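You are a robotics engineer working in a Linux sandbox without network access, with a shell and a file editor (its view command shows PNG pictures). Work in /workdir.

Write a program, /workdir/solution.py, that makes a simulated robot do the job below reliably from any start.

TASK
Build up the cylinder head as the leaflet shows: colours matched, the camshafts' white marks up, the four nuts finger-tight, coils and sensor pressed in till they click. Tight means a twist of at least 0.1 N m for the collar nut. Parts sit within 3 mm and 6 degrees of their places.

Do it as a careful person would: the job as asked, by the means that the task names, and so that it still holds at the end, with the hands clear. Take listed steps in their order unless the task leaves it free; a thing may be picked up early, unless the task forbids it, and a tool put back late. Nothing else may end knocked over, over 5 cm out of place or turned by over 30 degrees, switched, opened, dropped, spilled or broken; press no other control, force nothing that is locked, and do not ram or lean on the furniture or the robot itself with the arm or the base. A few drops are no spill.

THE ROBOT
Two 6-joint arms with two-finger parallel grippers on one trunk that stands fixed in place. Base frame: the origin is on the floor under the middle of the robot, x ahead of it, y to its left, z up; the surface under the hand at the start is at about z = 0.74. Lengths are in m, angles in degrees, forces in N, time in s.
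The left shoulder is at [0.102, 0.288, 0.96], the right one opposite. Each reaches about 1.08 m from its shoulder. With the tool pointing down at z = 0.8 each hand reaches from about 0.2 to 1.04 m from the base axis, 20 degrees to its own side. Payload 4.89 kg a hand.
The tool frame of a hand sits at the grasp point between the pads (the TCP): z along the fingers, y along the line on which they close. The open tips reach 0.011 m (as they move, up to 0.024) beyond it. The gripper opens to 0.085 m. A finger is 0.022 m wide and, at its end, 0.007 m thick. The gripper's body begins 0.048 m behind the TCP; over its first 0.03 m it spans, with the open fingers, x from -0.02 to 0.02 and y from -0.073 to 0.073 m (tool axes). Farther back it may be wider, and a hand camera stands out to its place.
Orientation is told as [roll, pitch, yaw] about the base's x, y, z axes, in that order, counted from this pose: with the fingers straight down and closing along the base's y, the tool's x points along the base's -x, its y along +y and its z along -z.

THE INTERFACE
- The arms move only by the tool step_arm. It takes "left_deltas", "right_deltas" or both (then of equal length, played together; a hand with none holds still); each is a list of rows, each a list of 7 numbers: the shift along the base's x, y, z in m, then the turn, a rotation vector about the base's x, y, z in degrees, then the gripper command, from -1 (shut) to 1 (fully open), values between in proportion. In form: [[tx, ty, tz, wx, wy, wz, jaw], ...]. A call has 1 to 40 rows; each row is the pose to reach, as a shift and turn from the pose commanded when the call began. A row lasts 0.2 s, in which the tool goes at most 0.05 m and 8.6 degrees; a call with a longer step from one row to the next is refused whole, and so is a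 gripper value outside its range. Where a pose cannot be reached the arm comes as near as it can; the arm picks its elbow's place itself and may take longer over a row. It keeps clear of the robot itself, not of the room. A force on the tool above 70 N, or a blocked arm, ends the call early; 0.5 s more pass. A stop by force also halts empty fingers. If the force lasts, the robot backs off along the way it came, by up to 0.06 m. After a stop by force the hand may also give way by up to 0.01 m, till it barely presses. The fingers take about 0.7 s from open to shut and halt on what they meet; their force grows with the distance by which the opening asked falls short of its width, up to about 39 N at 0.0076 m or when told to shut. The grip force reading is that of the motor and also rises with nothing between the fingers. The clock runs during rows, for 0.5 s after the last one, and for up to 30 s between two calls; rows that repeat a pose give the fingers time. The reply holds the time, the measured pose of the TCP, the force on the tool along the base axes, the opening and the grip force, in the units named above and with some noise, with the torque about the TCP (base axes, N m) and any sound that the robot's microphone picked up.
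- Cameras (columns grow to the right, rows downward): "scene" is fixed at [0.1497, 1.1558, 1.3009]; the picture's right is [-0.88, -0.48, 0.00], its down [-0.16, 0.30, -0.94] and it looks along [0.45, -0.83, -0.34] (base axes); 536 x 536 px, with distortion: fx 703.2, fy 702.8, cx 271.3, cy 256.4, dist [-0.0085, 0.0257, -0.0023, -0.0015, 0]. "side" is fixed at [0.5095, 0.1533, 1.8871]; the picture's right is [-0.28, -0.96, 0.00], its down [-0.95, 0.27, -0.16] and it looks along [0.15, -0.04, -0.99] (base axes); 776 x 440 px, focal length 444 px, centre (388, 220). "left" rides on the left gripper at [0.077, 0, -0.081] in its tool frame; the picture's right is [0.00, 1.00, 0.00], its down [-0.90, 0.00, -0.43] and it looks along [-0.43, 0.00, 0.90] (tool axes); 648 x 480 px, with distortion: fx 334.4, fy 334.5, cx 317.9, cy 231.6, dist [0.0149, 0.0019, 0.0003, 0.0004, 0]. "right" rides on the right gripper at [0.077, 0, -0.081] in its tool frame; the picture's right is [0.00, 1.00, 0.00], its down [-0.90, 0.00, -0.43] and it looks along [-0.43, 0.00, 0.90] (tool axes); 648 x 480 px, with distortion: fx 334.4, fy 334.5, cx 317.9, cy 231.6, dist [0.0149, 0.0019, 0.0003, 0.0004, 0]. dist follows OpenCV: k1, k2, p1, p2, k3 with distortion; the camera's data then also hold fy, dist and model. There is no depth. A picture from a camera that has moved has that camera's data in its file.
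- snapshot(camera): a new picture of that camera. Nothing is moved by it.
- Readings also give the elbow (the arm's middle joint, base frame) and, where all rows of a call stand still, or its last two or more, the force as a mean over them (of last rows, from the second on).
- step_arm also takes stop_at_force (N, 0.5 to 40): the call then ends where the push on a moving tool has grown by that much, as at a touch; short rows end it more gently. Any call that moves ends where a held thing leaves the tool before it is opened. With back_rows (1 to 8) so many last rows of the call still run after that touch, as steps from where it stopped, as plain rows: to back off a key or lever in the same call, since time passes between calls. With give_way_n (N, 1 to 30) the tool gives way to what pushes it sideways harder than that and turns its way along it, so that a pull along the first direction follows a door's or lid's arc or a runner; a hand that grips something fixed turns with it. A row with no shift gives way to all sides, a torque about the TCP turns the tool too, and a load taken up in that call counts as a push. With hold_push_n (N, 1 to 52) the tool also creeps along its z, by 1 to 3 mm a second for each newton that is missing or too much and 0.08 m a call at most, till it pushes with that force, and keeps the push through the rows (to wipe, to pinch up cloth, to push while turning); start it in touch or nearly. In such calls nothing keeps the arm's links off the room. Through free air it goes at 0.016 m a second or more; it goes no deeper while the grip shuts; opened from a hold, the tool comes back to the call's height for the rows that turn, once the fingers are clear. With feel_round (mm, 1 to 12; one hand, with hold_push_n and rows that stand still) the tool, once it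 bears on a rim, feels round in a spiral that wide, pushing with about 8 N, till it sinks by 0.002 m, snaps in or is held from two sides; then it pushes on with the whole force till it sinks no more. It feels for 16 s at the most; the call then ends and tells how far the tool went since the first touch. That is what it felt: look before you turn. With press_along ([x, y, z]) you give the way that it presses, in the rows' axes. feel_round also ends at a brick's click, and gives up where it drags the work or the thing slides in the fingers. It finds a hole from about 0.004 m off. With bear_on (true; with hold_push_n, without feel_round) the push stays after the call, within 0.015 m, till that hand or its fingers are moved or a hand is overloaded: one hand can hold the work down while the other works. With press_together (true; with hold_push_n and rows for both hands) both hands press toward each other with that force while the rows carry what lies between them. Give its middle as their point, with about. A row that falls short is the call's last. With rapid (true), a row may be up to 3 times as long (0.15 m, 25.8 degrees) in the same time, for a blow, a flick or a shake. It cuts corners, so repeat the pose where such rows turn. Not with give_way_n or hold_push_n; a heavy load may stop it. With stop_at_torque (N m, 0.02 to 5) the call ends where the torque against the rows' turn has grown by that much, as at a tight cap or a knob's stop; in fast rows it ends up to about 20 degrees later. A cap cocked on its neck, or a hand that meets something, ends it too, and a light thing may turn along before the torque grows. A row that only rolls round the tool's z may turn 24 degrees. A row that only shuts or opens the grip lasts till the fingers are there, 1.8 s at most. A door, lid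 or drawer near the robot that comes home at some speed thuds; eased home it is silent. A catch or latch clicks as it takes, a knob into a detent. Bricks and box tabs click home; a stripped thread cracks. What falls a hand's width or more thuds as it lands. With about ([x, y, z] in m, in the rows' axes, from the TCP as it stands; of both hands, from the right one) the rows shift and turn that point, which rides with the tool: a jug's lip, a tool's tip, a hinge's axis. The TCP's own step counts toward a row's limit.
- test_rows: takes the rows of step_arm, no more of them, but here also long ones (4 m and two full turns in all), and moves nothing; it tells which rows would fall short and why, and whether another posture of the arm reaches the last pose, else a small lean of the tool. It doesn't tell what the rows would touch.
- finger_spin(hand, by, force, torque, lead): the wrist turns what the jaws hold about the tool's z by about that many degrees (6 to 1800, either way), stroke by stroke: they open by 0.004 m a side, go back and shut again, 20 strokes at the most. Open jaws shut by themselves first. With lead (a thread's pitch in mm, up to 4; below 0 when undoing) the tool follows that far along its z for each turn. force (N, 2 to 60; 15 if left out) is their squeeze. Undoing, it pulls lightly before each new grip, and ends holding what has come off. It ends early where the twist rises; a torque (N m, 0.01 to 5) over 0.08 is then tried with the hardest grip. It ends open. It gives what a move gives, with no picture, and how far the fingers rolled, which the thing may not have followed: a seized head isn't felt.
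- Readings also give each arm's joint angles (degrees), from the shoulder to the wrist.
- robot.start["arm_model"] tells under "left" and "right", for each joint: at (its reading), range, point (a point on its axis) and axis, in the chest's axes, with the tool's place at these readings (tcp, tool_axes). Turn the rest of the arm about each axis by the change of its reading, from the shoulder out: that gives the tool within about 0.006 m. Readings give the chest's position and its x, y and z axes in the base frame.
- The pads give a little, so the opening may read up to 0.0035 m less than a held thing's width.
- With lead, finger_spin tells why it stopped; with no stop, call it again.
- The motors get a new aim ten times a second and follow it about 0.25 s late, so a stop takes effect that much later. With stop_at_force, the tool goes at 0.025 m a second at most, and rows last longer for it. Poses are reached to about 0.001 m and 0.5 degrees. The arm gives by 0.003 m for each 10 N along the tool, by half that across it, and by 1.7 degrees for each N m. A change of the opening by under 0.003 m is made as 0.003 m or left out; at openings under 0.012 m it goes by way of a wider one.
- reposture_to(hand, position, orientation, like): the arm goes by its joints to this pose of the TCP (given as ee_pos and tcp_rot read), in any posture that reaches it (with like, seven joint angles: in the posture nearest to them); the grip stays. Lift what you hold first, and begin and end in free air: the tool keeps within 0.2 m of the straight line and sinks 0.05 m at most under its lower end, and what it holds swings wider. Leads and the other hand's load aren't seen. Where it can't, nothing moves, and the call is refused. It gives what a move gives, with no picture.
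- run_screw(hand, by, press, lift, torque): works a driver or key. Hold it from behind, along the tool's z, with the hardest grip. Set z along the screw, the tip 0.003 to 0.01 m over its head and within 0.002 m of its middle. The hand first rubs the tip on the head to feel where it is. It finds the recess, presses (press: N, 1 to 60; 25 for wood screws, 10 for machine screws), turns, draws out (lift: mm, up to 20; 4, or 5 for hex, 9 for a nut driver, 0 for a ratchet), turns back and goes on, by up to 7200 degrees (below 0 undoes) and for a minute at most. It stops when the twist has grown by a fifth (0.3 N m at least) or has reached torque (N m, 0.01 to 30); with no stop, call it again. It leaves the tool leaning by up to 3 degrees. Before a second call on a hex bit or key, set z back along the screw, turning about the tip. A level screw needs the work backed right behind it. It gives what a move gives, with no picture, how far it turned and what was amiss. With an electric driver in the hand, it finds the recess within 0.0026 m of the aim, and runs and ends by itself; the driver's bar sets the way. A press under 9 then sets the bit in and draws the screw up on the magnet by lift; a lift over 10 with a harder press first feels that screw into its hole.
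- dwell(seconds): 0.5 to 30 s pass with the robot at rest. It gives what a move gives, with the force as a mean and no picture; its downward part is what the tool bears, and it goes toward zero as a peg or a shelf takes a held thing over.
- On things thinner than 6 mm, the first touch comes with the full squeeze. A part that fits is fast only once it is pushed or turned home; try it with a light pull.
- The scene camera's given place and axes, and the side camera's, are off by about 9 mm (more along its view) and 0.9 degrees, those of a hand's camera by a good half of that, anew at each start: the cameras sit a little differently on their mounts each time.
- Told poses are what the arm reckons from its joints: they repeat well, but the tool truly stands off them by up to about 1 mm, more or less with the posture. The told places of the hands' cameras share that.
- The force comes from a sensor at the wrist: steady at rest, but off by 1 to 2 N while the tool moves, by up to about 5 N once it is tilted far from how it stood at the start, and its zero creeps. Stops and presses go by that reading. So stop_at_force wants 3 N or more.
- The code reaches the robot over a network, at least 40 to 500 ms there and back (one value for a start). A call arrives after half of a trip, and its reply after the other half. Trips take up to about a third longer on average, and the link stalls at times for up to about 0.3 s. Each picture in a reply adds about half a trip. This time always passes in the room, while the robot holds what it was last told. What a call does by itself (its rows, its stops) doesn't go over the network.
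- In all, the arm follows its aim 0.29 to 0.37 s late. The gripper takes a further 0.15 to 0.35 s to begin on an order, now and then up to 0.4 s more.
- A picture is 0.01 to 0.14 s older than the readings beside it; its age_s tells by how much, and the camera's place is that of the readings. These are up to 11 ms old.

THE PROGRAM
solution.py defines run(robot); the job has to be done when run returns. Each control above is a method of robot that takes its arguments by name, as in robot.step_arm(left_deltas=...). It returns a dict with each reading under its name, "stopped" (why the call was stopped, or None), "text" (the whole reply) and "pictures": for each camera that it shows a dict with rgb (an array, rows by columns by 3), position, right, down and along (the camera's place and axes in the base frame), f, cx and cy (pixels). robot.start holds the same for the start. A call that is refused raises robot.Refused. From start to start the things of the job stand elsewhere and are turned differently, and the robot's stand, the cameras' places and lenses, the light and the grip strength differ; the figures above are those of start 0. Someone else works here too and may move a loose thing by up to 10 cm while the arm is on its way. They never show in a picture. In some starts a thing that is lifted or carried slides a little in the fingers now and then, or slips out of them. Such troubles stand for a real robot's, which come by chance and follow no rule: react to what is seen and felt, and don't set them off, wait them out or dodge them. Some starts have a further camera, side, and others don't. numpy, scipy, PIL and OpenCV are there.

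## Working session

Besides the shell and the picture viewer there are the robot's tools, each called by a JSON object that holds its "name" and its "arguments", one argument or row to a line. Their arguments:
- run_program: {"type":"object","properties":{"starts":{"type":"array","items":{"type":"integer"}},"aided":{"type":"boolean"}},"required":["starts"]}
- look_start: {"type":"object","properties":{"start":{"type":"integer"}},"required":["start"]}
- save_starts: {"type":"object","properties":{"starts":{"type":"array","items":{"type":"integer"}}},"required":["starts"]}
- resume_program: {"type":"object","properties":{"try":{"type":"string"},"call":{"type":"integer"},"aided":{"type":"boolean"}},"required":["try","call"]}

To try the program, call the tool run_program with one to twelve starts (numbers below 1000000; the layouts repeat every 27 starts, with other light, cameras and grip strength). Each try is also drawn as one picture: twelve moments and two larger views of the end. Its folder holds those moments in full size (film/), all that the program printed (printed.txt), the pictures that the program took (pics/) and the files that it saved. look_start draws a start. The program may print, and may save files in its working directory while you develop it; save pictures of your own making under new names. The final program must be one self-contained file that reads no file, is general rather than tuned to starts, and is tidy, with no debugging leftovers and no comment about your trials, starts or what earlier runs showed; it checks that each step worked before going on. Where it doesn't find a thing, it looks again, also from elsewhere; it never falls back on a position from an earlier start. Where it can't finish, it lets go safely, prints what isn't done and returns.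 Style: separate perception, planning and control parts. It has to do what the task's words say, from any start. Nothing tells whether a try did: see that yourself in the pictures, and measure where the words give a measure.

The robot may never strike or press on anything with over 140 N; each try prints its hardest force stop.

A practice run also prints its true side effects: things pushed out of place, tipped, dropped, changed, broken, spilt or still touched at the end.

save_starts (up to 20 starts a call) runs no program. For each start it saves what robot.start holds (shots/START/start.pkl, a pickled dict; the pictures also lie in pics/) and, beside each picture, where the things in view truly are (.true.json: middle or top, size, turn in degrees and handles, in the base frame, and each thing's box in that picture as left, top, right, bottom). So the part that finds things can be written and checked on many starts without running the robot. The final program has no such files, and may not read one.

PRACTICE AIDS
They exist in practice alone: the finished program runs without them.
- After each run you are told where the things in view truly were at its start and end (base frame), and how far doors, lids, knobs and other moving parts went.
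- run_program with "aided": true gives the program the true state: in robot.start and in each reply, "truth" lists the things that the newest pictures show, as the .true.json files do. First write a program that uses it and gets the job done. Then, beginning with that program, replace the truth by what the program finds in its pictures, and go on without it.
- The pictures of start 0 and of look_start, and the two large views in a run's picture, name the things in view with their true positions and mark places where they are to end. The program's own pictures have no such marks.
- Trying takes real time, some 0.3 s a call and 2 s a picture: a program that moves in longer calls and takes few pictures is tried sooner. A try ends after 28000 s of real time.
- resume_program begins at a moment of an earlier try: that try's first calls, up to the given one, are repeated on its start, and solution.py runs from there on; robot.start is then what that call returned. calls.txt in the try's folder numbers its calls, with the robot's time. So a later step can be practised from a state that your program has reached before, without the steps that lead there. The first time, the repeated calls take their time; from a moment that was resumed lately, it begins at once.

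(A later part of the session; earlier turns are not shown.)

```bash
        views += close
        if not close or not self.scene.track(thing, close, sway=3.0):
            return False
        thing.pose = likeliest(thing.kind, [refit(thing.kind, T, views, self.scene.solids(), 2 * MM, 3.0)
                                            for T in (thing.pose, *thing.kind.mistakable(thing.pose))]).pose
        self.scene.add(thing, views)
        log('FOUND', thing.kind.name, thing.middle * 1000, thing.pose[2, :3], thing.seat and thing.seat.name)  #dev
        return True


def close_range(kind):
    """The distances from which a part is best looked at."""
    return (0.23, 0.27, 0.32) if kind.radius > 0.07 else (0.19, 0.23, 0.28, 0.33)


''')
open('src/80_job.py','w').write('''# ======================================================================================
# CONTROL: taking, carrying and placing parts
# ======================================================================================

class Handler(Lookout):
    """Takes parts and puts them down. held is the part in the hand, and hold the tool's pose in that part's frame."""

    def __init__(self, robot):
        super().__init__(robot)
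        self.held, self.hold, self.width = None, None, None

    def inspect(self, thing, move=None):
        """Looks at a part from close by, to take its pose anew and to see that its neighbours are still there."""
        wishes = dict(arms=[move.arm], wrist=move.arm.kinematics.solve(move.take)[0][5]) if move else {}
        plain = thing.kind not in CAMSHAFTS.values() and thing.kind.lies_as_usual(thing.pose)
        views = self.look_round(thing.middle, close_range(thing.kind), (10,) if plain else (10, 35), **wishes)
        if views and not self.scene.track(thing, views):
            self.lose(thing)
        log('inspected', thing.kind.name, thing.middle * 1000, thing.pose[2, :3])  #dev
        for other in self.scene.forget_gone(views) if views else ():
            self.lose(other)
        return views

    def lose(self, thing):
        """Looks for a thing that isn't where it was, and breaks off the present move."""
        if thing in self.scene.things:
            self.scene.things.remove(thing)
        if thing.kind in PARTS:
            self.look_for(thing.kind, thing.middle)
        else:
            self.scene.search(self.look_round(thing.middle, (0.4, 0.44, 0.36), (8, 28)))
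        raise Trouble(f"a {thing.kind.name} was not where it had been")

    def take_hold(self, thing, move, views):
        """Brings the open fingers round a part, after a last look, and shuts them."""
        arm, before = move.arm, thing.pose
        top = place(thing.pose, thing.kind.skin)
        top = top[np.linalg.norm((top - move.take[:3, 3])[:, :2], axis=1) < 0.07, 2].max(initial=0.0)
        rise = max(top + 0.022 - place(move.take, fingertip(move.width) * EZ)[2], 0.025)
        self.travel(arm, arm.planner.drawn_in(shifted(move.take, rise * EZ), 4 * MM), opening=move.opening)
        view = arm.look()
        if view.shows(thing.middle[None], self.scene.solids(thing))[0] and not self.scene.track(thing, [view]):
            self.lose(thing)
        if not self.scene.track(thing, views + [view]) or apart(before, thing.pose)[0] > 2.5 * MM:
            raise Trouble(f"a {thing.kind.name} has moved")
        take = thing.pose @ inverse(before) @ move.take
        log('last look', (thing.pose[:3, 3] - before[:3, 3]) * 1000)  #dev
        way = glide(arm.aim, shifted(take, (rise - 0.018) * EZ), step=0.02)
        met = arm.follow(np.concatenate([way, glide(way[-1], take, step=0.005)]), stop_at_force=5)
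        if not met:
            arm.grip(0.0)
        if met or not -4 * MM < arm.opening - move.width < 3 * MM:
            log('MISSED', met, arm.opening, move.width)  #dev
            arm.barred.append(take)
            arm.grip(max(move.opening, arm.opening + 3 * MM))
            arm.rise(0.045)
            self.lose(thing)
        self.held, self.hold, self.width = thing, move.hold, arm.opening
        arm.load = tuple(moved(thing.kind.solids, inverse(self.hold)))

    def check_grip(self):
        """Makes sure that the part is still in the fingers; else looks for it."""
        arm, thing = self.active, self.held
        thing.pose = arm.pose @ inverse(self.hold)
        if arm.opening < 6 * MM:
            log('DROPPED', thing.kind.name, thing.middle * 1000)  #dev
            self.held, arm.load = None, ()
            arm.rise(0.05)
            self.lose(thing)

    def let_go(self):
        arm, thing = self.active, self.held
        thing.pose = arm.pose @ inverse(self.hold)
        arm.grip(max(self.width, min(arm.opening, self.width + 2 * MM)) + HANDLING[thing.kind].release)
        self.held, arm.load = None, ()
        arm.rise(0.045)

    def carry(self, target):
        arm = self.active
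        way = low_way(arm, arm.aim, target, self.held, self.hold, self.scene, self.obstacles(arm, self.held))
        if way is None: log('ODD: no low way')  #dev
        try:
            self.travel(arm, target, self.held, way=way)
        finally:
            self.check_grip()

    def hover(self, goal, rise):
        """Carries the held part to this height above its goal and takes a new measure of how it is held."""
        arm = self.active
        for _ in range(3):
            self.carry(shifted(goal @ self.hold, rise * EZ))
            view = arm.look()
            before, hold = self.hold, held_pose(self.held.kind, self.hold, view)
            if hold is not None:
                self.hold = hold
                arm.load = tuple(moved(self.held.kind.solids, inverse(hold)))
            if np.less(apart(before, self.hold), (5 * MM, 6)).all():
                break
        return view

    def put_down(self, goal):
        arm = self.active
        self.hover(goal, 0.012)
        arm.slide(shifted(goal @ self.hold, 0.005 * EZ))
        arm.feel_down(0.014, 3.5, 1.2 * MM)
        self.check_grip()
        self.let_go()

    def free_hand(self):
        """After a mishap, puts a part that is still held down on the bench."""
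        if self.held:
            self.active.grip(0.0)
            self.check_grip()
            goal = plan_put_down(self.scene, self.arms, self.active, self.held, self.hold, self.width)
            if goal is None:
                self.active.feel_down(0.2, 3.5, 4 * MM)
                self.let_go()
            else:
                self.put_down(goal)


# ======================================================================================
# CONTROL: the assembly
# ======================================================================================

NUT_TWIST = 0.25
PRESS_FORCES = (18, 28, 38, 50)
ROLL_LIMIT = 3.0
ATTEMPTS = 14


class Job(Handler):
    def handiest_arms(self):
        return sorted(self.arms, key=lambda arm: arm is not self.active)

    def next_part(self, seat):
        """The loose part of the seat's kind that is best taken next, with its move if there is one."""
        if not self.scene.loose(seat.kind):
            self.look_for(seat.kind, self.scene.head[:3, 3])
            raise Trouble(f"a {seat.kind.name} had to be looked for")
        plans = []
        for thing in sorted(self.scene.loose(seat.kind), key=lambda thing: np.linalg.norm(thing.middle - self.scene.head[:3, 3])):
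            move, final = plan_move(self.scene, self.arms, thing, seat) or (None, False)
            if final or thing.middle[2] > self.scene.head[2, 3]:
                return thing, move
            plans.append((thing, move))
        return min(plans, key=lambda plan: plan[1] is None)

    def bring(self, seat):
        """Moves a part to the seat, or one step nearer to that."""
        thing, move = self.next_part(seat)
        views = self.inspect(thing, move)
        plan = plan_move(self.scene, self.arms, thing, seat)
        if plan is None:
            return self.drag_free(thing)
        move, final = plan
        log('==', seat.name, move.arm.side, 'cost', round(move.cost, 1), 'final', final, 'lean', round(angle_between(move.take[:3, 2], -EZ)), round(angle_between((move.goal @ move.hold)[:3, 2], -EZ)), 'to', move.goal[2, :3])  #dev
        self.take_hold(thing, move, views)
        move.arm.rise(0.012, 0.008)
        self.check_grip()
        if final:
            self.insert(seat, move.goal)
        else:
            self.put_down(move.goal)

    def drag_free(self, thing):
        raise Trouble(f"a {thing.kind.name} can't be taken")

    def lower_into(self, seat, goal):
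        """Lowers the held part into its seat as far as it goes without force."""
        arm, thing, handling = self.active, self.held, HANDLING[seat.kind]
        for _ in range(3):
            view = self.hover(goal, handling.entry + 0.008)
            head = self.scene.head_in(view, solids_of(self.scene.things))
            log('head seen off by', (head[:3, 3] - self.scene.head[:3, 3]) * 1000)  #dev
            home = shifted(goal, place(head, seat.pose[:3, 3]) - goal[:3, 3]) @ self.hold
            arm.settle(shifted(home, (handling.entry + 0.003) * EZ))
            self.check_grip()
            arm.feel_down(handling.entry + 0.007, handling.push, 2 * MM)
            self.check_grip()
            log('lowered', (arm.pose[:3, 3] - home[:3, 3]) * 1000, arm.force)  #dev
            if arm.pose[2, 3] - home[2, 3] > handling.stand:
                arm.press(10, feel_round=2.5)
                self.check_grip()
                log('FELT ROUND', (arm.pose[:3, 3] - home[:3, 3]) * 1000, arm.force)  #dev
            if arm.pose[2, 3] - home[2, 3] < handling.stand:
                return
            arm.rise(handling.entry + 0.012 - (arm.pose[2, 3] - home[2, 3]))
        arm.barred.append(home)
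        raise Trouble(f"the {seat.name} does not go in")

    def insert(self, seat, goal):
        arm, thing = self.active, self.held
        arm.clicked = False
        self.lower_into(seat, goal)
        thing.seat = seat
        if seat.kind is NUT:
            self.held, arm.load = None, ()
            return self.screw_down(thing)
        self.let_go()
        thing.pose, thing.finished = shifted(goal, seat.proud * EZ), False
        self.confirm(thing, [arm.look()])

    def confirm(self, thing, views):
        """Makes sure that a part sits in its seat, with a closer look if these views leave doubt."""
        if not self.scene.sits(thing, views):
            views = self.look_round(thing.middle, close_range(thing.kind), (12, 32))
            if views and not self.scene.sits(thing, views):
                self.lose(thing)
        if thing.kind in CAMSHAFTS.values():
            log('roll', angle_between(thing.pose[:3, 0], EZ))  #dev
            thing.finished = angle_between(thing.pose[:3, 0], EZ) < ROLL_LIMIT
        elif not thing.seat.proud:
            thing.finished = True

    def finish(self, thing):
        """Does what is left to do on a part that sits in its seat."""
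        if thing.kind is NUT:
            self.reach_for(thing, plan_spin(self.scene, self.handiest_arms(), thing), 0.024, 0.02)
            self.active.feel_down(0.02, 4, 3 * MM)
            self.screw_down(thing)
        elif thing.kind in (SENSOR, COIL):
            self.press_home(thing)
        else:
            self.confirm(thing, self.look_round(thing.middle, close_range(thing.kind), (10, 30)))
            if not thing.finished:
                self.true_up(thing)

    def reach_for(self, thing, plan, opening, rise):
        """Goes to this height above a planned tool pose at a part in the head, and gives that pose."""
        if plan is None:
            raise Trouble(f"the {thing.seat.name} can't be reached")
        arm, T = plan
        self.travel(arm, shifted(T, rise * EZ), opening=opening)
        arm.settle(shifted(T, rise * EZ))
        return T

    def true_up(self, thing):
        """Rolls a camshaft in its saddles till its marks are up."""
        plan = plan_move(self.scene, self.arms, thing, thing.seat)
        if plan is None or not plan[1]:
            thing.seat = None
            raise Trouble(f"the {thing.kind.name} can't be rolled in place")
        arm, start = plan[0].arm, thing.pose
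        log('TRUE UP', angle_between(thing.pose[:3, 0], EZ))  #dev
        self.take_hold(thing, plan[0], self.inspect(thing, plan[0]))
        roll = signed_angle(thing.pose[:3, 0], EZ, thing.pose[:3, 2])
        rolls = pose(R=turn(EZ, np.linspace(0, roll, int(abs(roll) / 4) + 2)[1:]))
        arm.follow(thing.pose @ rolls @ inverse(thing.pose) @ arm.aim, hold=1, stop_at_force=15)
        self.let_go()
        thing.pose = start
        self.confirm(thing, [arm.look()])

    def screw_down(self, thing):
        """Spins the nut between the fingers down its stud till it is tight."""
        arm, rolled, tight = self.active, 0.0, False
        home = self.scene.head @ thing.seat.pose
        turns = max(thing.pose[2, 3] - home[2, 3], 0.0) / THREAD_PITCH
        while rolled < 3200 and not tight:
            angle, stopped = arm.spin(1200, torque=NUT_TWIST)
            rolled, tight = rolled + max(angle, 150), "twist" in str(stopped)
        log('spun', rolled, stopped, round(turns * 360))  #dev
        arm.grip(0.021)
        arm.rise(0.045)
        thing.pose, thing.finished = home, tight and rolled > 360 * (turns - 1.5)
        if not thing.finished:
            self.lose(thing)

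    def press_home(self, thing):
        """Presses on top of a part with the shut fingers till it clicks."""
        home = self.reach_for(thing, plan_press(self.scene, self.handiest_arms(), thing), 0.0, 0.012)
        arm = self.active
        arm.feel_down(0.017, 4, 2 * MM)
        log('touched', (arm.pose[:3, 3] - home[:3, 3]) * 1000)  #dev
        if arm.pose[2, 3] > home[2, 3] - 3 * MM:
            for force in PRESS_FORCES:
                arm.press(force)
                if arm.clicked:
                    break
            log('pressed', force, arm.clicked, (arm.pose[:3, 3] - home[:3, 3]) * 1000)  #dev
        depth = home[2, 3] - arm.pose[2, 3]
        arm.rise(0.05)
        thing.finished, arm.clicked = -0.8 * MM < depth < 3 * MM or arm.clicked, False
        if not thing.finished:
            self.lose(thing)
        thing.pose = self.scene.head @ thing.seat.pose

    def fill(self, seat):
        last = None
        for _ in range(ATTEMPTS):
            try:
                self.free_hand()
                thing = self.scene.part_in(seat)
                if thing is None:
                    self.bring(seat)
                elif not thing.finished:
                    self.finish(thing)
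                else:
                    return
            except Trouble as trouble:
                log('TROUBLE', trouble)  #dev
                last = trouble
        if not self.is_done(seat):
            raise Trouble(f"the {seat.name} could not be fitted: {last}")

    def is_done(self, seat):
        thing = self.scene and self.scene.part_in(seat)
        return bool(thing and thing.finished)

    def look_over(self, seats):
        """Checks the parts in these seats from above."""
        views = self.look_round(self.scene.head[:3, 3] + 0.02 * EZ, (0.25, 0.29, 0.33), (8, 28))
        for thing in filter(None, map(self.scene.part_in, seats)):
            self.confirm(thing, views)

    def build(self):
        for number, stage in enumerate(STAGES):
            shafts = [seat for earlier in STAGES[:number] for seat in earlier if seat.kind in CAMSHAFTS.values()]
            for _ in range(3):
                for seat in shafts + stage:
                    self.fill(seat)
                try:
                    self.look_over(shafts + stage)
                except Trouble as trouble:
                    log('TROUBLE', trouble)  #dev
                if all(map(self.is_done, shafts + stage)):
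                    break

    def stand_clear(self):
        """Puts down what is still held and takes the hands away."""
        for _ in range(3):
            try:
                self.free_hand()
                return self.active and self.park(self.active)
            except Trouble:
                continue


def run(robot):
    job = Job(robot)
    try:
        job.survey()
        job.build()
    except Trouble as trouble:
        print(f"Stopped: {trouble}.")
    job.stand_clear()
    left = [seat.name for seat in SEATS if not job.is_done(seat)]
    print("Not done: " + ", ".join(left) if left else "The cylinder head is built up.")
''')
sub('38_scene.py','''takes out the arm's own errors; or None."""''','''takes out the arm's own errors."""''')
sub('38_scene.py','fit.quality > 0.4 else None','fit.quality > 0.4 else self.head')
# ---------- harness ----------
h='/workdir/dev/harness.py'
sub(h,"seats = {s.name: s for s in assembly_steps()}","seats = {s.name: s for s in SEATS}")
sub(h,"self.scene.things[-1].seat = seats.get(s)","self.scene.things[-1].seat = seats.get(s); self.scene.things[-1].finished = bool(s)")
sub(h,"    if any(t.seat and t.seat.name == seat.name for t in self.scene.things): return\n","    if self.is_done(seat): return\n")
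sub(h,"    return _fill(self, seat)\n","""    if not globals().get('_DROPS'): return _fill(self, seat)
    _LEFT[0] = 1
    try: _fill(self, seat)
    except Trouble as t: log('GAVE UP', t)
""")
cut(h,"_spin = Job.screw_down","Job.screw_down = _spin2","""_spin = Job.screw_down; _SPUN = [0]; _LEFT = [0]; _RNG = [None]
def _spin2(self, thing):
    _SPUN[0] += 1
    if _SPUN[0] <= int(globals().get('_SPINS') or 4): return _spin(self, thing)
    self.active.spin(150); log('spin skipped'); self.active.grip(0.021); self.active.rise(0.045); thing.finished = True
_travel = Job.travel
def _travel2(self, arm, target, *without, opening=None, hold=1, way=None):
    if way is not None and _LEFT[0] and len(way) > 8:
        _RNG[0] = _RNG[0] or np.random.default_rng(int(self.robot.start['pictures']['left']['rgb'].sum()) + _NOW[1])
        high = (way[:, 2, 3] - way[0, 2, 3] > 0.02) * 4.0 + 1; high[:3] = 0; i = _RNG[0].choice(len(way), p=high / high.sum())
        if _RNG[0].random() < float(_DROPS) and (self.held.kind.name not in ('blue tappet', 'red tappet') or _RNG[0].random() < 0.5):
            _LEFT[0] = 0; arm.follow(way[:max(i - 3, 1)]); arm.follow(way[max(i - 3, 1):i + 1], arm.opening + 0.007); arm.rise(0.03); arm.grip(0.0)
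            log('FORCED DROP', self.held.kind.name, 'at height', round((place(way[i] @ inverse(self.hold), self.held.kind.skin)[:, 2].min() - self.scene.level) * 1000)); raise Trouble('forced')
        _LEFT[0] = 0
    return _travel(self, arm, target, *without, opening=opening, hold=hold, way=way)
Job.travel = _travel2
""")
sub(h,"things=[(t.kind.name, t.pose, t.seat and t.seat.name) for t in j.scene.things if t is not j.held] if j.scene else []))","things=[(t.kind.name, t.pose, t.seat and t.seat.name) for t in j.scene.things if t is not j.held] if j.scene else [], truth=j.robot.truth))")
sub('/workdir/build.sh',"_SPINS = '$SPINS'","_SPINS = '$SPINS'; _DROPS = '$DROPS'")
for f in ('common','t_plan','t_carry'): sub(f'/workdir/dev/{f}.py','assembly_steps()','SEATS')
sub('/workdir/dev/t_plan.py',"            try: th,m=job.next_part(seat)\n            except Trouble:\n                th=sc.loose(seat.kind)[0]; txt","            th,m=job.next_part(seat)\n            if m is None:\n                txt")
sub('/workdir/dev/sum.py',"TROUBLE|GRIP|FELT|","TROUBLE|DROP|MISSED|SLID|FOUND|CANDID|GAVE|TRUE UP|FELT|")
E
rm -f /tmp/none_* pics/none_*; (python3 dev/t_plan.py 0 1 2 3 4 5 6 7 8 9 10 11 12 13 > /tmp/a.txt 2>&1 & python3 dev/t_plan.py 14 15 16 17 18 19 20 21 22 23 24 25 26 > /tmp/b.txt 2>&1; wait); cat /tmp/a.txt /tmp/b.txt | sed -E 's/\([0-9]+>[0-9]+\)//g' | cut -c1-200
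```

```text
0 8 ss:l4.2
1 24 rc:l2.1+l2.3 ss:l1.2+l3.3 c1:l1.8+l3.0 c2:r2.4+l3.0
2 11 b4:l2.6+l0.4 n4:r2.0+l0.0 c1:r4.3 c2:r1.8+r3.0
3 19 bc:l0.7+r2.3 ss:l4.3 c1:r2.0+l3.4 c2:r1.8+r3.1
4 26 b4:l2.4+r0.4 r4:r4.6+l0.6 bc:l0.9+r3.1 b2:r3.5
5 11 ss:r4.0+l3.3
6 8 ss:l4.4 c2:r4.0
7 18 r4:l2.4+l0.4 n4:r2.8+l0.0 c1:r4.7 c2:l1.8+r3.0
8 9 ss:r1.9+l3.3 c1:r4.4 c2:r4.6
9 12 n4:r2.8+l0.0 ss:l2.0+l3.3 c1:r4.7
10 15 n4:NONE ss:r1.8+r3.6 c2:r2.2+r3.2
11 17 ss:l3.7 c1:r1.3+l3.0 c2:l1.6+l3.0
12 19 b4:l2.2+r0.4 ss:l3.9 c1:r1.9+l3.3 c2:r2.0+r3.0
13 9 c1:r1.5+l3.0
14 21 bc:l1.9+l3.5 n4:NONE ss:r1.3+l3.8 c2:l4.9+l3.1
15 24 bc:l3.5 b2:NONE ss:r3.2+l3.8
16 23 rc:l1.1+l2.4 b2:r3.6+l1.4 ss:r1.8+l3.8 c2:l1.9+l3.0
17 28 n4:l1.3+l0.1 ss:r4.7 c1:r4.5 c2:l8.2+l3.0
18 17 bc:l0.6+r2.2 n4:l2.0+r0.4 ss:r3.8 c1:r4.4 c2:r2.1+l3.4
19 27 bc:l0.7+r3.3 b2:l5.1+r1.4 ss:r4.3 c1:r3.1+l3.0 c2:r1.9+r3.0
20 28 bc:l1.1+l4.9 b2:l5.2+l2.4 ss:r1.8+l3.3 c2:r2.9+r3.0
21 37 b4:r2.2+l1.5 r4:l2.3+l0.6 bc:l0.7+r3.0 b2:r2.7+r1.4 n4:r1.4+r0.4 ss:r1.9+l3.3 c1:r4.6+l3.4 c2:r2.7+r3.1
22 12 n4:r1.5+l0.0 ss:r4.2 c2:l1.6+l3.0
23 31 bc:l3.6 b2:r3.7+l1.9 ss:l3.6 c1:r4.6 c2:r7.6+l3.1
24 18 ss:r1.5+l3.2 c1:r2.2+l3.3 c2:r1.8+r3.0
25 33 r4:l2.8+l0.4 bc:l2.1+r3.3 rc:l2.5+l2.2 ss:r6.7+l3.8 c1:r3.5+r3.1 c2:r6.1+r3.0
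26 21 b2:l4.8+l1.5 c1:l4.2 c2:r2.5+l3.3
```

```bash
cd /workdir && ls && wc -l src/*.py dev/*.py && cat build.sh
```

```text
__pycache__
build.sh
dev
pics
runs
shots
solution.py
src
start0
summ.py
   103 src/10_geometry.py
   133 src/15_solids.py
    90 src/17_outlines.py
    72 src/20_things.py
   140 src/22_parts.py
    36 src/24_seats.py
   172 src/30_vision.py
    37 src/32_tints.py
    70 src/34_head.py
   227 src/36_finding.py
   116 src/37_fallen.py
   147 src/38_scene.py
    55 src/50_kinematics.py
   149 src/52_collision.py
    70 src/53_carrying.py
    38 src/54_views.py
   278 src/56_grasps.py
   122 src/60_arm.py
   177 src/70_lookout.py
   348 src/80_job.py
     5 dev/add_worlds.py
    66 dev/boot.py
   111 dev/common.py
    19 dev/e1.py
    31 dev/e2.py
     6 dev/ed.py
    84 dev/harness.py
    15 dev/m_cam.py
     7 dev/m_fing.py
     6 dev/m_head0.py
    59 dev/m_head1.py
    38 dev/m_head2.py
    16 dev/m_head3.py
    15 dev/m_parts0.py
    40 dev/m_parts1.py
    20 dev/m_parts2.py
    13 dev/mk_worlds.py
     9 dev/pics.py
    12 dev/sum.py
    27 dev/t_carry.py
    20 dev/t_col.py
    14 dev/t_find.py
     7 dev/t_head.py
    24 dev/t_kin.py
    13 dev/t_mount.py
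     9 dev/t_none.py
    27 dev/t_plan.py
    16 dev/t_roll.py
    12 dev/t_tint.py
    19 dev/view.py
    18 dev/x1.py
    34 dev/x2.py
    40 dev/xlib.py
  3432 total
#!/bin/bash
# usage: build.sh [STOP seat] [RESUME state file] [extra file]
cd /workdir; cat src/*.py $3 dev/harness.py > solution.py
echo "_STOP = '$1'; _RESUME = '$2'; _SPINS = '$SPINS'; _DROPS = '$DROPS'" >> solution.py
python3 -c "import ast;ast.parse(open('solution.py').read())"
[ -n "$2" ] && python3 -c "import pickle;print('call',pickle.load(open('$2','rb'))['call'])"; true
```

```bash
cd /workdir && cat src/80_job.py
```

```text
# ======================================================================================
# CONTROL: taking, carrying and placing parts
# ======================================================================================

class Handler(Lookout):
    """Takes parts and puts them down. held is the part in the hand, and hold the tool's pose in that part's frame."""

    def __init__(self, robot):
        super().__init__(robot)
        self.held, self.hold, self.width = None, None, None

    def inspect(self, thing, move=None):
        """Looks at a part from close by, to take its pose anew and to see that its neighbours are still there."""
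        wishes = dict(arms=[move.arm], wrist=move.arm.kinematics.solve(move.take)[0][5]) if move else {}
        plain = thing.kind not in CAMSHAFTS.values() and thing.kind.lies_as_usual(thing.pose)
        views = self.look_round(thing.middle, close_range(thing.kind), (10,) if plain else (10, 35), **wishes)
        if views and not self.scene.track(thing, views):
            self.lose(thing)
        log('inspected', thing.kind.name, thing.middle * 1000, thing.pose[2, :3])  #dev
        for other in self.scene.forget_gone(views) if views else ():
            self.lose(other)
        return views

    def lose(self, thing):
        """Looks for a thing that isn't where it was, and breaks off the present move."""
        if thing in self.scene.things:
            self.scene.things.remove(thing)
        if thing.kind in PARTS:
            self.look_for(thing.kind, thing.middle)
        else:
            self.scene.search(self.look_round(thing.middle, (0.4, 0.44, 0.36), (8, 28)))
        raise Trouble(f"a {thing.kind.name} was not where it had been")

    def take_hold(self, thing, move, views):
        """Brings the open fingers round a part, after a last look, and shuts them."""
        arm, before = move.arm, thing.pose
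        top = place(thing.pose, thing.kind.skin)
        top = top[np.linalg.norm((top - move.take[:3, 3])[:, :2], axis=1) < 0.07, 2].max(initial=0.0)
        rise = max(top + 0.022 - place(move.take, fingertip(move.width) * EZ)[2], 0.025)
        self.travel(arm, arm.planner.drawn_in(shifted(move.take, rise * EZ), 4 * MM), opening=move.opening)
        view = arm.look()
        if view.shows(thing.middle[None], self.scene.solids(thing))[0] and not self.scene.track(thing, [view]):
            self.lose(thing)
        if not self.scene.track(thing, views + [view]) or apart(before, thing.pose)[0] > 2.5 * MM:
            raise Trouble(f"a {thing.kind.name} has moved")
        take = thing.pose @ inverse(before) @ move.take
        log('last look', (thing.pose[:3, 3] - before[:3, 3]) * 1000)  #dev
        way = glide(arm.aim, shifted(take, (rise - 0.018) * EZ), step=0.02)
        met = arm.follow(np.concatenate([way, glide(way[-1], take, step=0.005)]), stop_at_force=5)
        if not met:
            arm.grip(0.0)
        if met or not -4 * MM < arm.opening - move.width < 3 * MM:
            log('MISSED', met, arm.opening, move.width)  #dev
            arm.barred.append(take)
            arm.grip(max(move.opening, arm.opening + 3 * MM))
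            arm.rise(0.045)
            self.lose(thing)
        self.held, self.hold, self.width = thing, move.hold, arm.opening
        arm.load = tuple(moved(thing.kind.solids, inverse(self.hold)))

    def check_grip(self):
        """Makes sure that the part is still in the fingers; else looks for it."""
        arm, thing = self.active, self.held
        thing.pose = arm.pose @ inverse(self.hold)
        if arm.opening < 6 * MM:
            log('DROPPED', thing.kind.name, thing.middle * 1000)  #dev
            self.held, arm.load = None, ()
            arm.rise(0.05)
            self.lose(thing)

    def let_go(self):
        arm, thing = self.active, self.held
        thing.pose = arm.pose @ inverse(self.hold)
        arm.grip(max(self.width, min(arm.opening, self.width + 2 * MM)) + HANDLING[thing.kind].release)
        self.held, arm.load = None, ()
        arm.rise(0.045)

    def carry(self, target):
        arm = self.active
        way = low_way(arm, arm.aim, target, self.held, self.hold, self.scene, self.obstacles(arm, self.held))
        if way is None: log('ODD: no low way')  #dev
        try:
            self.travel(arm, target, self.held, way=way)
        finally:
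            self.check_grip()

    def hover(self, goal, rise):
        """Carries the held part to this height above its goal and takes a new measure of how it is held."""
        arm = self.active
        for _ in range(3):
            self.carry(shifted(goal @ self.hold, rise * EZ))
            view = arm.look()
            before, hold = self.hold, held_pose(self.held.kind, self.hold, view)
            if hold is not None:
                self.hold = hold
                arm.load = tuple(moved(self.held.kind.solids, inverse(hold)))
            if np.less(apart(before, self.hold), (5 * MM, 6)).all():
                break
        return view

    def put_down(self, goal):
        arm = self.active
        self.hover(goal, 0.012)
        arm.slide(shifted(goal @ self.hold, 0.005 * EZ))
        arm.feel_down(0.014, 3.5, 1.2 * MM)
        self.check_grip()
        self.let_go()

    def free_hand(self):
        """After a mishap, puts a part that is still held down on the bench."""
        if self.held:
            self.active.grip(0.0)
            self.check_grip()
            goal = plan_put_down(self.scene, self.arms, self.active, self.held, self.hold, self.width)
            if goal is None:
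                self.active.feel_down(0.2, 3.5, 4 * MM)
                self.let_go()
            else:
                self.put_down(goal)


# ======================================================================================
# CONTROL: the assembly
# ======================================================================================

NUT_TWIST = 0.25
PRESS_FORCES = (18, 28, 38, 50)
ROLL_LIMIT = 3.0
ATTEMPTS = 14


class Job(Handler):
    def handiest_arms(self):
        return sorted(self.arms, key=lambda arm: arm is not self.active)

    def next_part(self, seat):
        """The loose part of the seat's kind that is best taken next, with its move if there is one."""
        if not self.scene.loose(seat.kind):
            self.look_for(seat.kind, self.scene.head[:3, 3])
            raise Trouble(f"a {seat.kind.name} had to be looked for")
        plans = []
        for thing in sorted(self.scene.loose(seat.kind), key=lambda thing: np.linalg.norm(thing.middle - self.scene.head[:3, 3])):
            move, final = plan_move(self.scene, self.arms, thing, seat) or (None, False)
            if final or thing.middle[2] > self.scene.head[2, 3]:
                return thing, move
            plans.append((thing, move))
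        return min(plans, key=lambda plan: plan[1] is None)

    def bring(self, seat):
        """Moves a part to the seat, or one step nearer to that."""
        thing, move = self.next_part(seat)
        views = self.inspect(thing, move)
        plan = plan_move(self.scene, self.arms, thing, seat)
        if plan is None:
            return self.drag_free(thing)
        move, final = plan
        log('==', seat.name, move.arm.side, 'cost', round(move.cost, 1), 'final', final, 'lean', round(angle_between(move.take[:3, 2], -EZ)), round(angle_between((move.goal @ move.hold)[:3, 2], -EZ)), 'to', move.goal[2, :3])  #dev
        self.take_hold(thing, move, views)
        move.arm.rise(0.012, 0.008)
        self.check_grip()
        if final:
            self.insert(seat, move.goal)
        else:
            self.put_down(move.goal)

    def drag_free(self, thing):
        raise Trouble(f"a {thing.kind.name} can't be taken")

    def lower_into(self, seat, goal):
        """Lowers the held part into its seat as far as it goes without force."""
        arm, thing, handling = self.active, self.held, HANDLING[seat.kind]
        for _ in range(3):
            view = self.hover(goal, handling.entry + 0.008)
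            head = self.scene.head_in(view, solids_of(self.scene.things))
            log('head seen off by', (head[:3, 3] - self.scene.head[:3, 3]) * 1000)  #dev
            home = shifted(goal, place(head, seat.pose[:3, 3]) - goal[:3, 3]) @ self.hold
            arm.settle(shifted(home, (handling.entry + 0.003) * EZ))
            self.check_grip()
            arm.feel_down(handling.entry + 0.007, handling.push, 2 * MM)
            self.check_grip()
            log('lowered', (arm.pose[:3, 3] - home[:3, 3]) * 1000, arm.force)  #dev
            if arm.pose[2, 3] - home[2, 3] > handling.stand:
                arm.press(10, feel_round=2.5)
                self.check_grip()
                log('FELT ROUND', (arm.pose[:3, 3] - home[:3, 3]) * 1000, arm.force)  #dev
            if arm.pose[2, 3] - home[2, 3] < handling.stand:
                return
            arm.rise(handling.entry + 0.012 - (arm.pose[2, 3] - home[2, 3]))
        arm.barred.append(home)
        raise Trouble(f"the {seat.name} does not go in")

    def insert(self, seat, goal):
        arm, thing = self.active, self.held
        arm.clicked = False
        self.lower_into(seat, goal)
        thing.seat = seat
        if seat.kind is NUT:
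            self.held, arm.load = None, ()
            return self.screw_down(thing)
        self.let_go()
        thing.pose, thing.finished = shifted(goal, seat.proud * EZ), False
        self.confirm(thing, [arm.look()])

    def confirm(self, thing, views):
        """Makes sure that a part sits in its seat, with a closer look if these views leave doubt."""
        if not self.scene.sits(thing, views):
            views = self.look_round(thing.middle, close_range(thing.kind), (12, 32))
            if views and not self.scene.sits(thing, views):
                self.lose(thing)
        if thing.kind in CAMSHAFTS.values():
            log('roll', angle_between(thing.pose[:3, 0], EZ))  #dev
            thing.finished = angle_between(thing.pose[:3, 0], EZ) < ROLL_LIMIT
        elif not thing.seat.proud:
            thing.finished = True

    def finish(self, thing):
        """Does what is left to do on a part that sits in its seat."""
        if thing.kind is NUT:
            self.reach_for(thing, plan_spin(self.scene, self.handiest_arms(), thing), 0.024, 0.02)
            self.active.feel_down(0.02, 4, 3 * MM)
            self.screw_down(thing)
        elif thing.kind in (SENSOR, COIL):
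            self.press_home(thing)
        else:
            self.confirm(thing, self.look_round(thing.middle, close_range(thing.kind), (10, 30)))
            if not thing.finished:
                self.true_up(thing)

    def reach_for(self, thing, plan, opening, rise):
        """Goes to this height above a planned tool pose at a part in the head, and gives that pose."""
        if plan is None:
            raise Trouble(f"the {thing.seat.name} can't be reached")
        arm, T = plan
        self.travel(arm, shifted(T, rise * EZ), opening=opening)
        arm.settle(shifted(T, rise * EZ))
        return T

    def true_up(self, thing):
        """Rolls a camshaft in its saddles till its marks are up."""
        plan = plan_move(self.scene, self.arms, thing, thing.seat)
        if plan is None or not plan[1]:
            thing.seat = None
            raise Trouble(f"the {thing.kind.name} can't be rolled in place")
        arm, start = plan[0].arm, thing.pose
        log('TRUE UP', angle_between(thing.pose[:3, 0], EZ))  #dev
        self.take_hold(thing, plan[0], self.inspect(thing, plan[0]))
        roll = signed_angle(thing.pose[:3, 0], EZ, thing.pose[:3, 2])
        rolls = pose(R=turn(EZ, np.linspace(0, roll, int(abs(roll) / 4) + 2)[1:]))
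        arm.follow(thing.pose @ rolls @ inverse(thing.pose) @ arm.aim, hold=1, stop_at_force=15)
        self.let_go()
        thing.pose = start
        self.confirm(thing, [arm.look()])

    def screw_down(self, thing):
        """Spins the nut between the fingers down its stud till it is tight."""
        arm, rolled, tight = self.active, 0.0, False
        home = self.scene.head @ thing.seat.pose
        turns = max(thing.pose[2, 3] - home[2, 3], 0.0) / THREAD_PITCH
        while rolled < 3200 and not tight:
            angle, stopped = arm.spin(1200, torque=NUT_TWIST)
            rolled, tight = rolled + max(angle, 150), "twist" in str(stopped)
        log('spun', rolled, stopped, round(turns * 360))  #dev
        arm.grip(0.021)
        arm.rise(0.045)
        thing.pose, thing.finished = home, tight and rolled > 360 * (turns - 1.5)
        if not thing.finished:
            self.lose(thing)

    def press_home(self, thing):
        """Presses on top of a part with the shut fingers till it clicks."""
        home = self.reach_for(thing, plan_press(self.scene, self.handiest_arms(), thing), 0.0, 0.012)
        arm = self.active
        arm.feel_down(0.017, 4, 2 * MM)
        log('touched', (arm.pose[:3, 3] - home[:3, 3]) * 1000)  #dev
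        if arm.pose[2, 3] > home[2, 3] - 3 * MM:
            for force in PRESS_FORCES:
                arm.press(force)
                if arm.clicked:
                    break
            log('pressed', force, arm.clicked, (arm.pose[:3, 3] - home[:3, 3]) * 1000)  #dev
        depth = home[2, 3] - arm.pose[2, 3]
        arm.rise(0.05)
        thing.finished, arm.clicked = -0.8 * MM < depth < 3 * MM or arm.clicked, False
        if not thing.finished:
            self.lose(thing)
        thing.pose = self.scene.head @ thing.seat.pose

    def fill(self, seat):
        last = None
        for _ in range(ATTEMPTS):
            try:
                self.free_hand()
                thing = self.scene.part_in(seat)
                if thing is None:
                    self.bring(seat)
                elif not thing.finished:
                    self.finish(thing)
                else:
                    return
            except Trouble as trouble:
                log('TROUBLE', trouble)  #dev
                last = trouble
        if not self.is_done(seat):
            raise Trouble(f"the {seat.name} could not be fitted: {last}")

    def is_done(self, seat):
        thing = self.scene and self.scene.part_in(seat)
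        return bool(thing and thing.finished)

    def look_over(self, seats):
        """Checks the parts in these seats from above."""
        views = self.look_round(self.scene.head[:3, 3] + 0.02 * EZ, (0.25, 0.29, 0.33), (8, 28))
        for thing in filter(None, map(self.scene.part_in, seats)):
            self.confirm(thing, views)

    def build(self):
        for number, stage in enumerate(STAGES):
            shafts = [seat for earlier in STAGES[:number] for seat in earlier if seat.kind in CAMSHAFTS.values()]
            for _ in range(3):
                for seat in shafts + stage:
                    self.fill(seat)
                try:
                    self.look_over(shafts + stage)
                except Trouble as trouble:
                    log('TROUBLE', trouble)  #dev
                if all(map(self.is_done, shafts + stage)):
                    break

    def stand_clear(self):
        """Puts down what is still held and takes the hands away."""
        for _ in range(3):
            try:
                self.free_hand()
                return self.active and self.park(self.active)
            except Trouble:
                continue


def run(robot):
    job = Job(robot)
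    try:
        job.survey()
        job.build()
    except Trouble as trouble:
        print(f"Stopped: {trouble}.")
    job.stand_clear()
    left = [seat.name for seat in SEATS if not job.is_done(seat)]
    print("Not done: " + ", ".join(left) if left else "The cylinder head is built up.")
```

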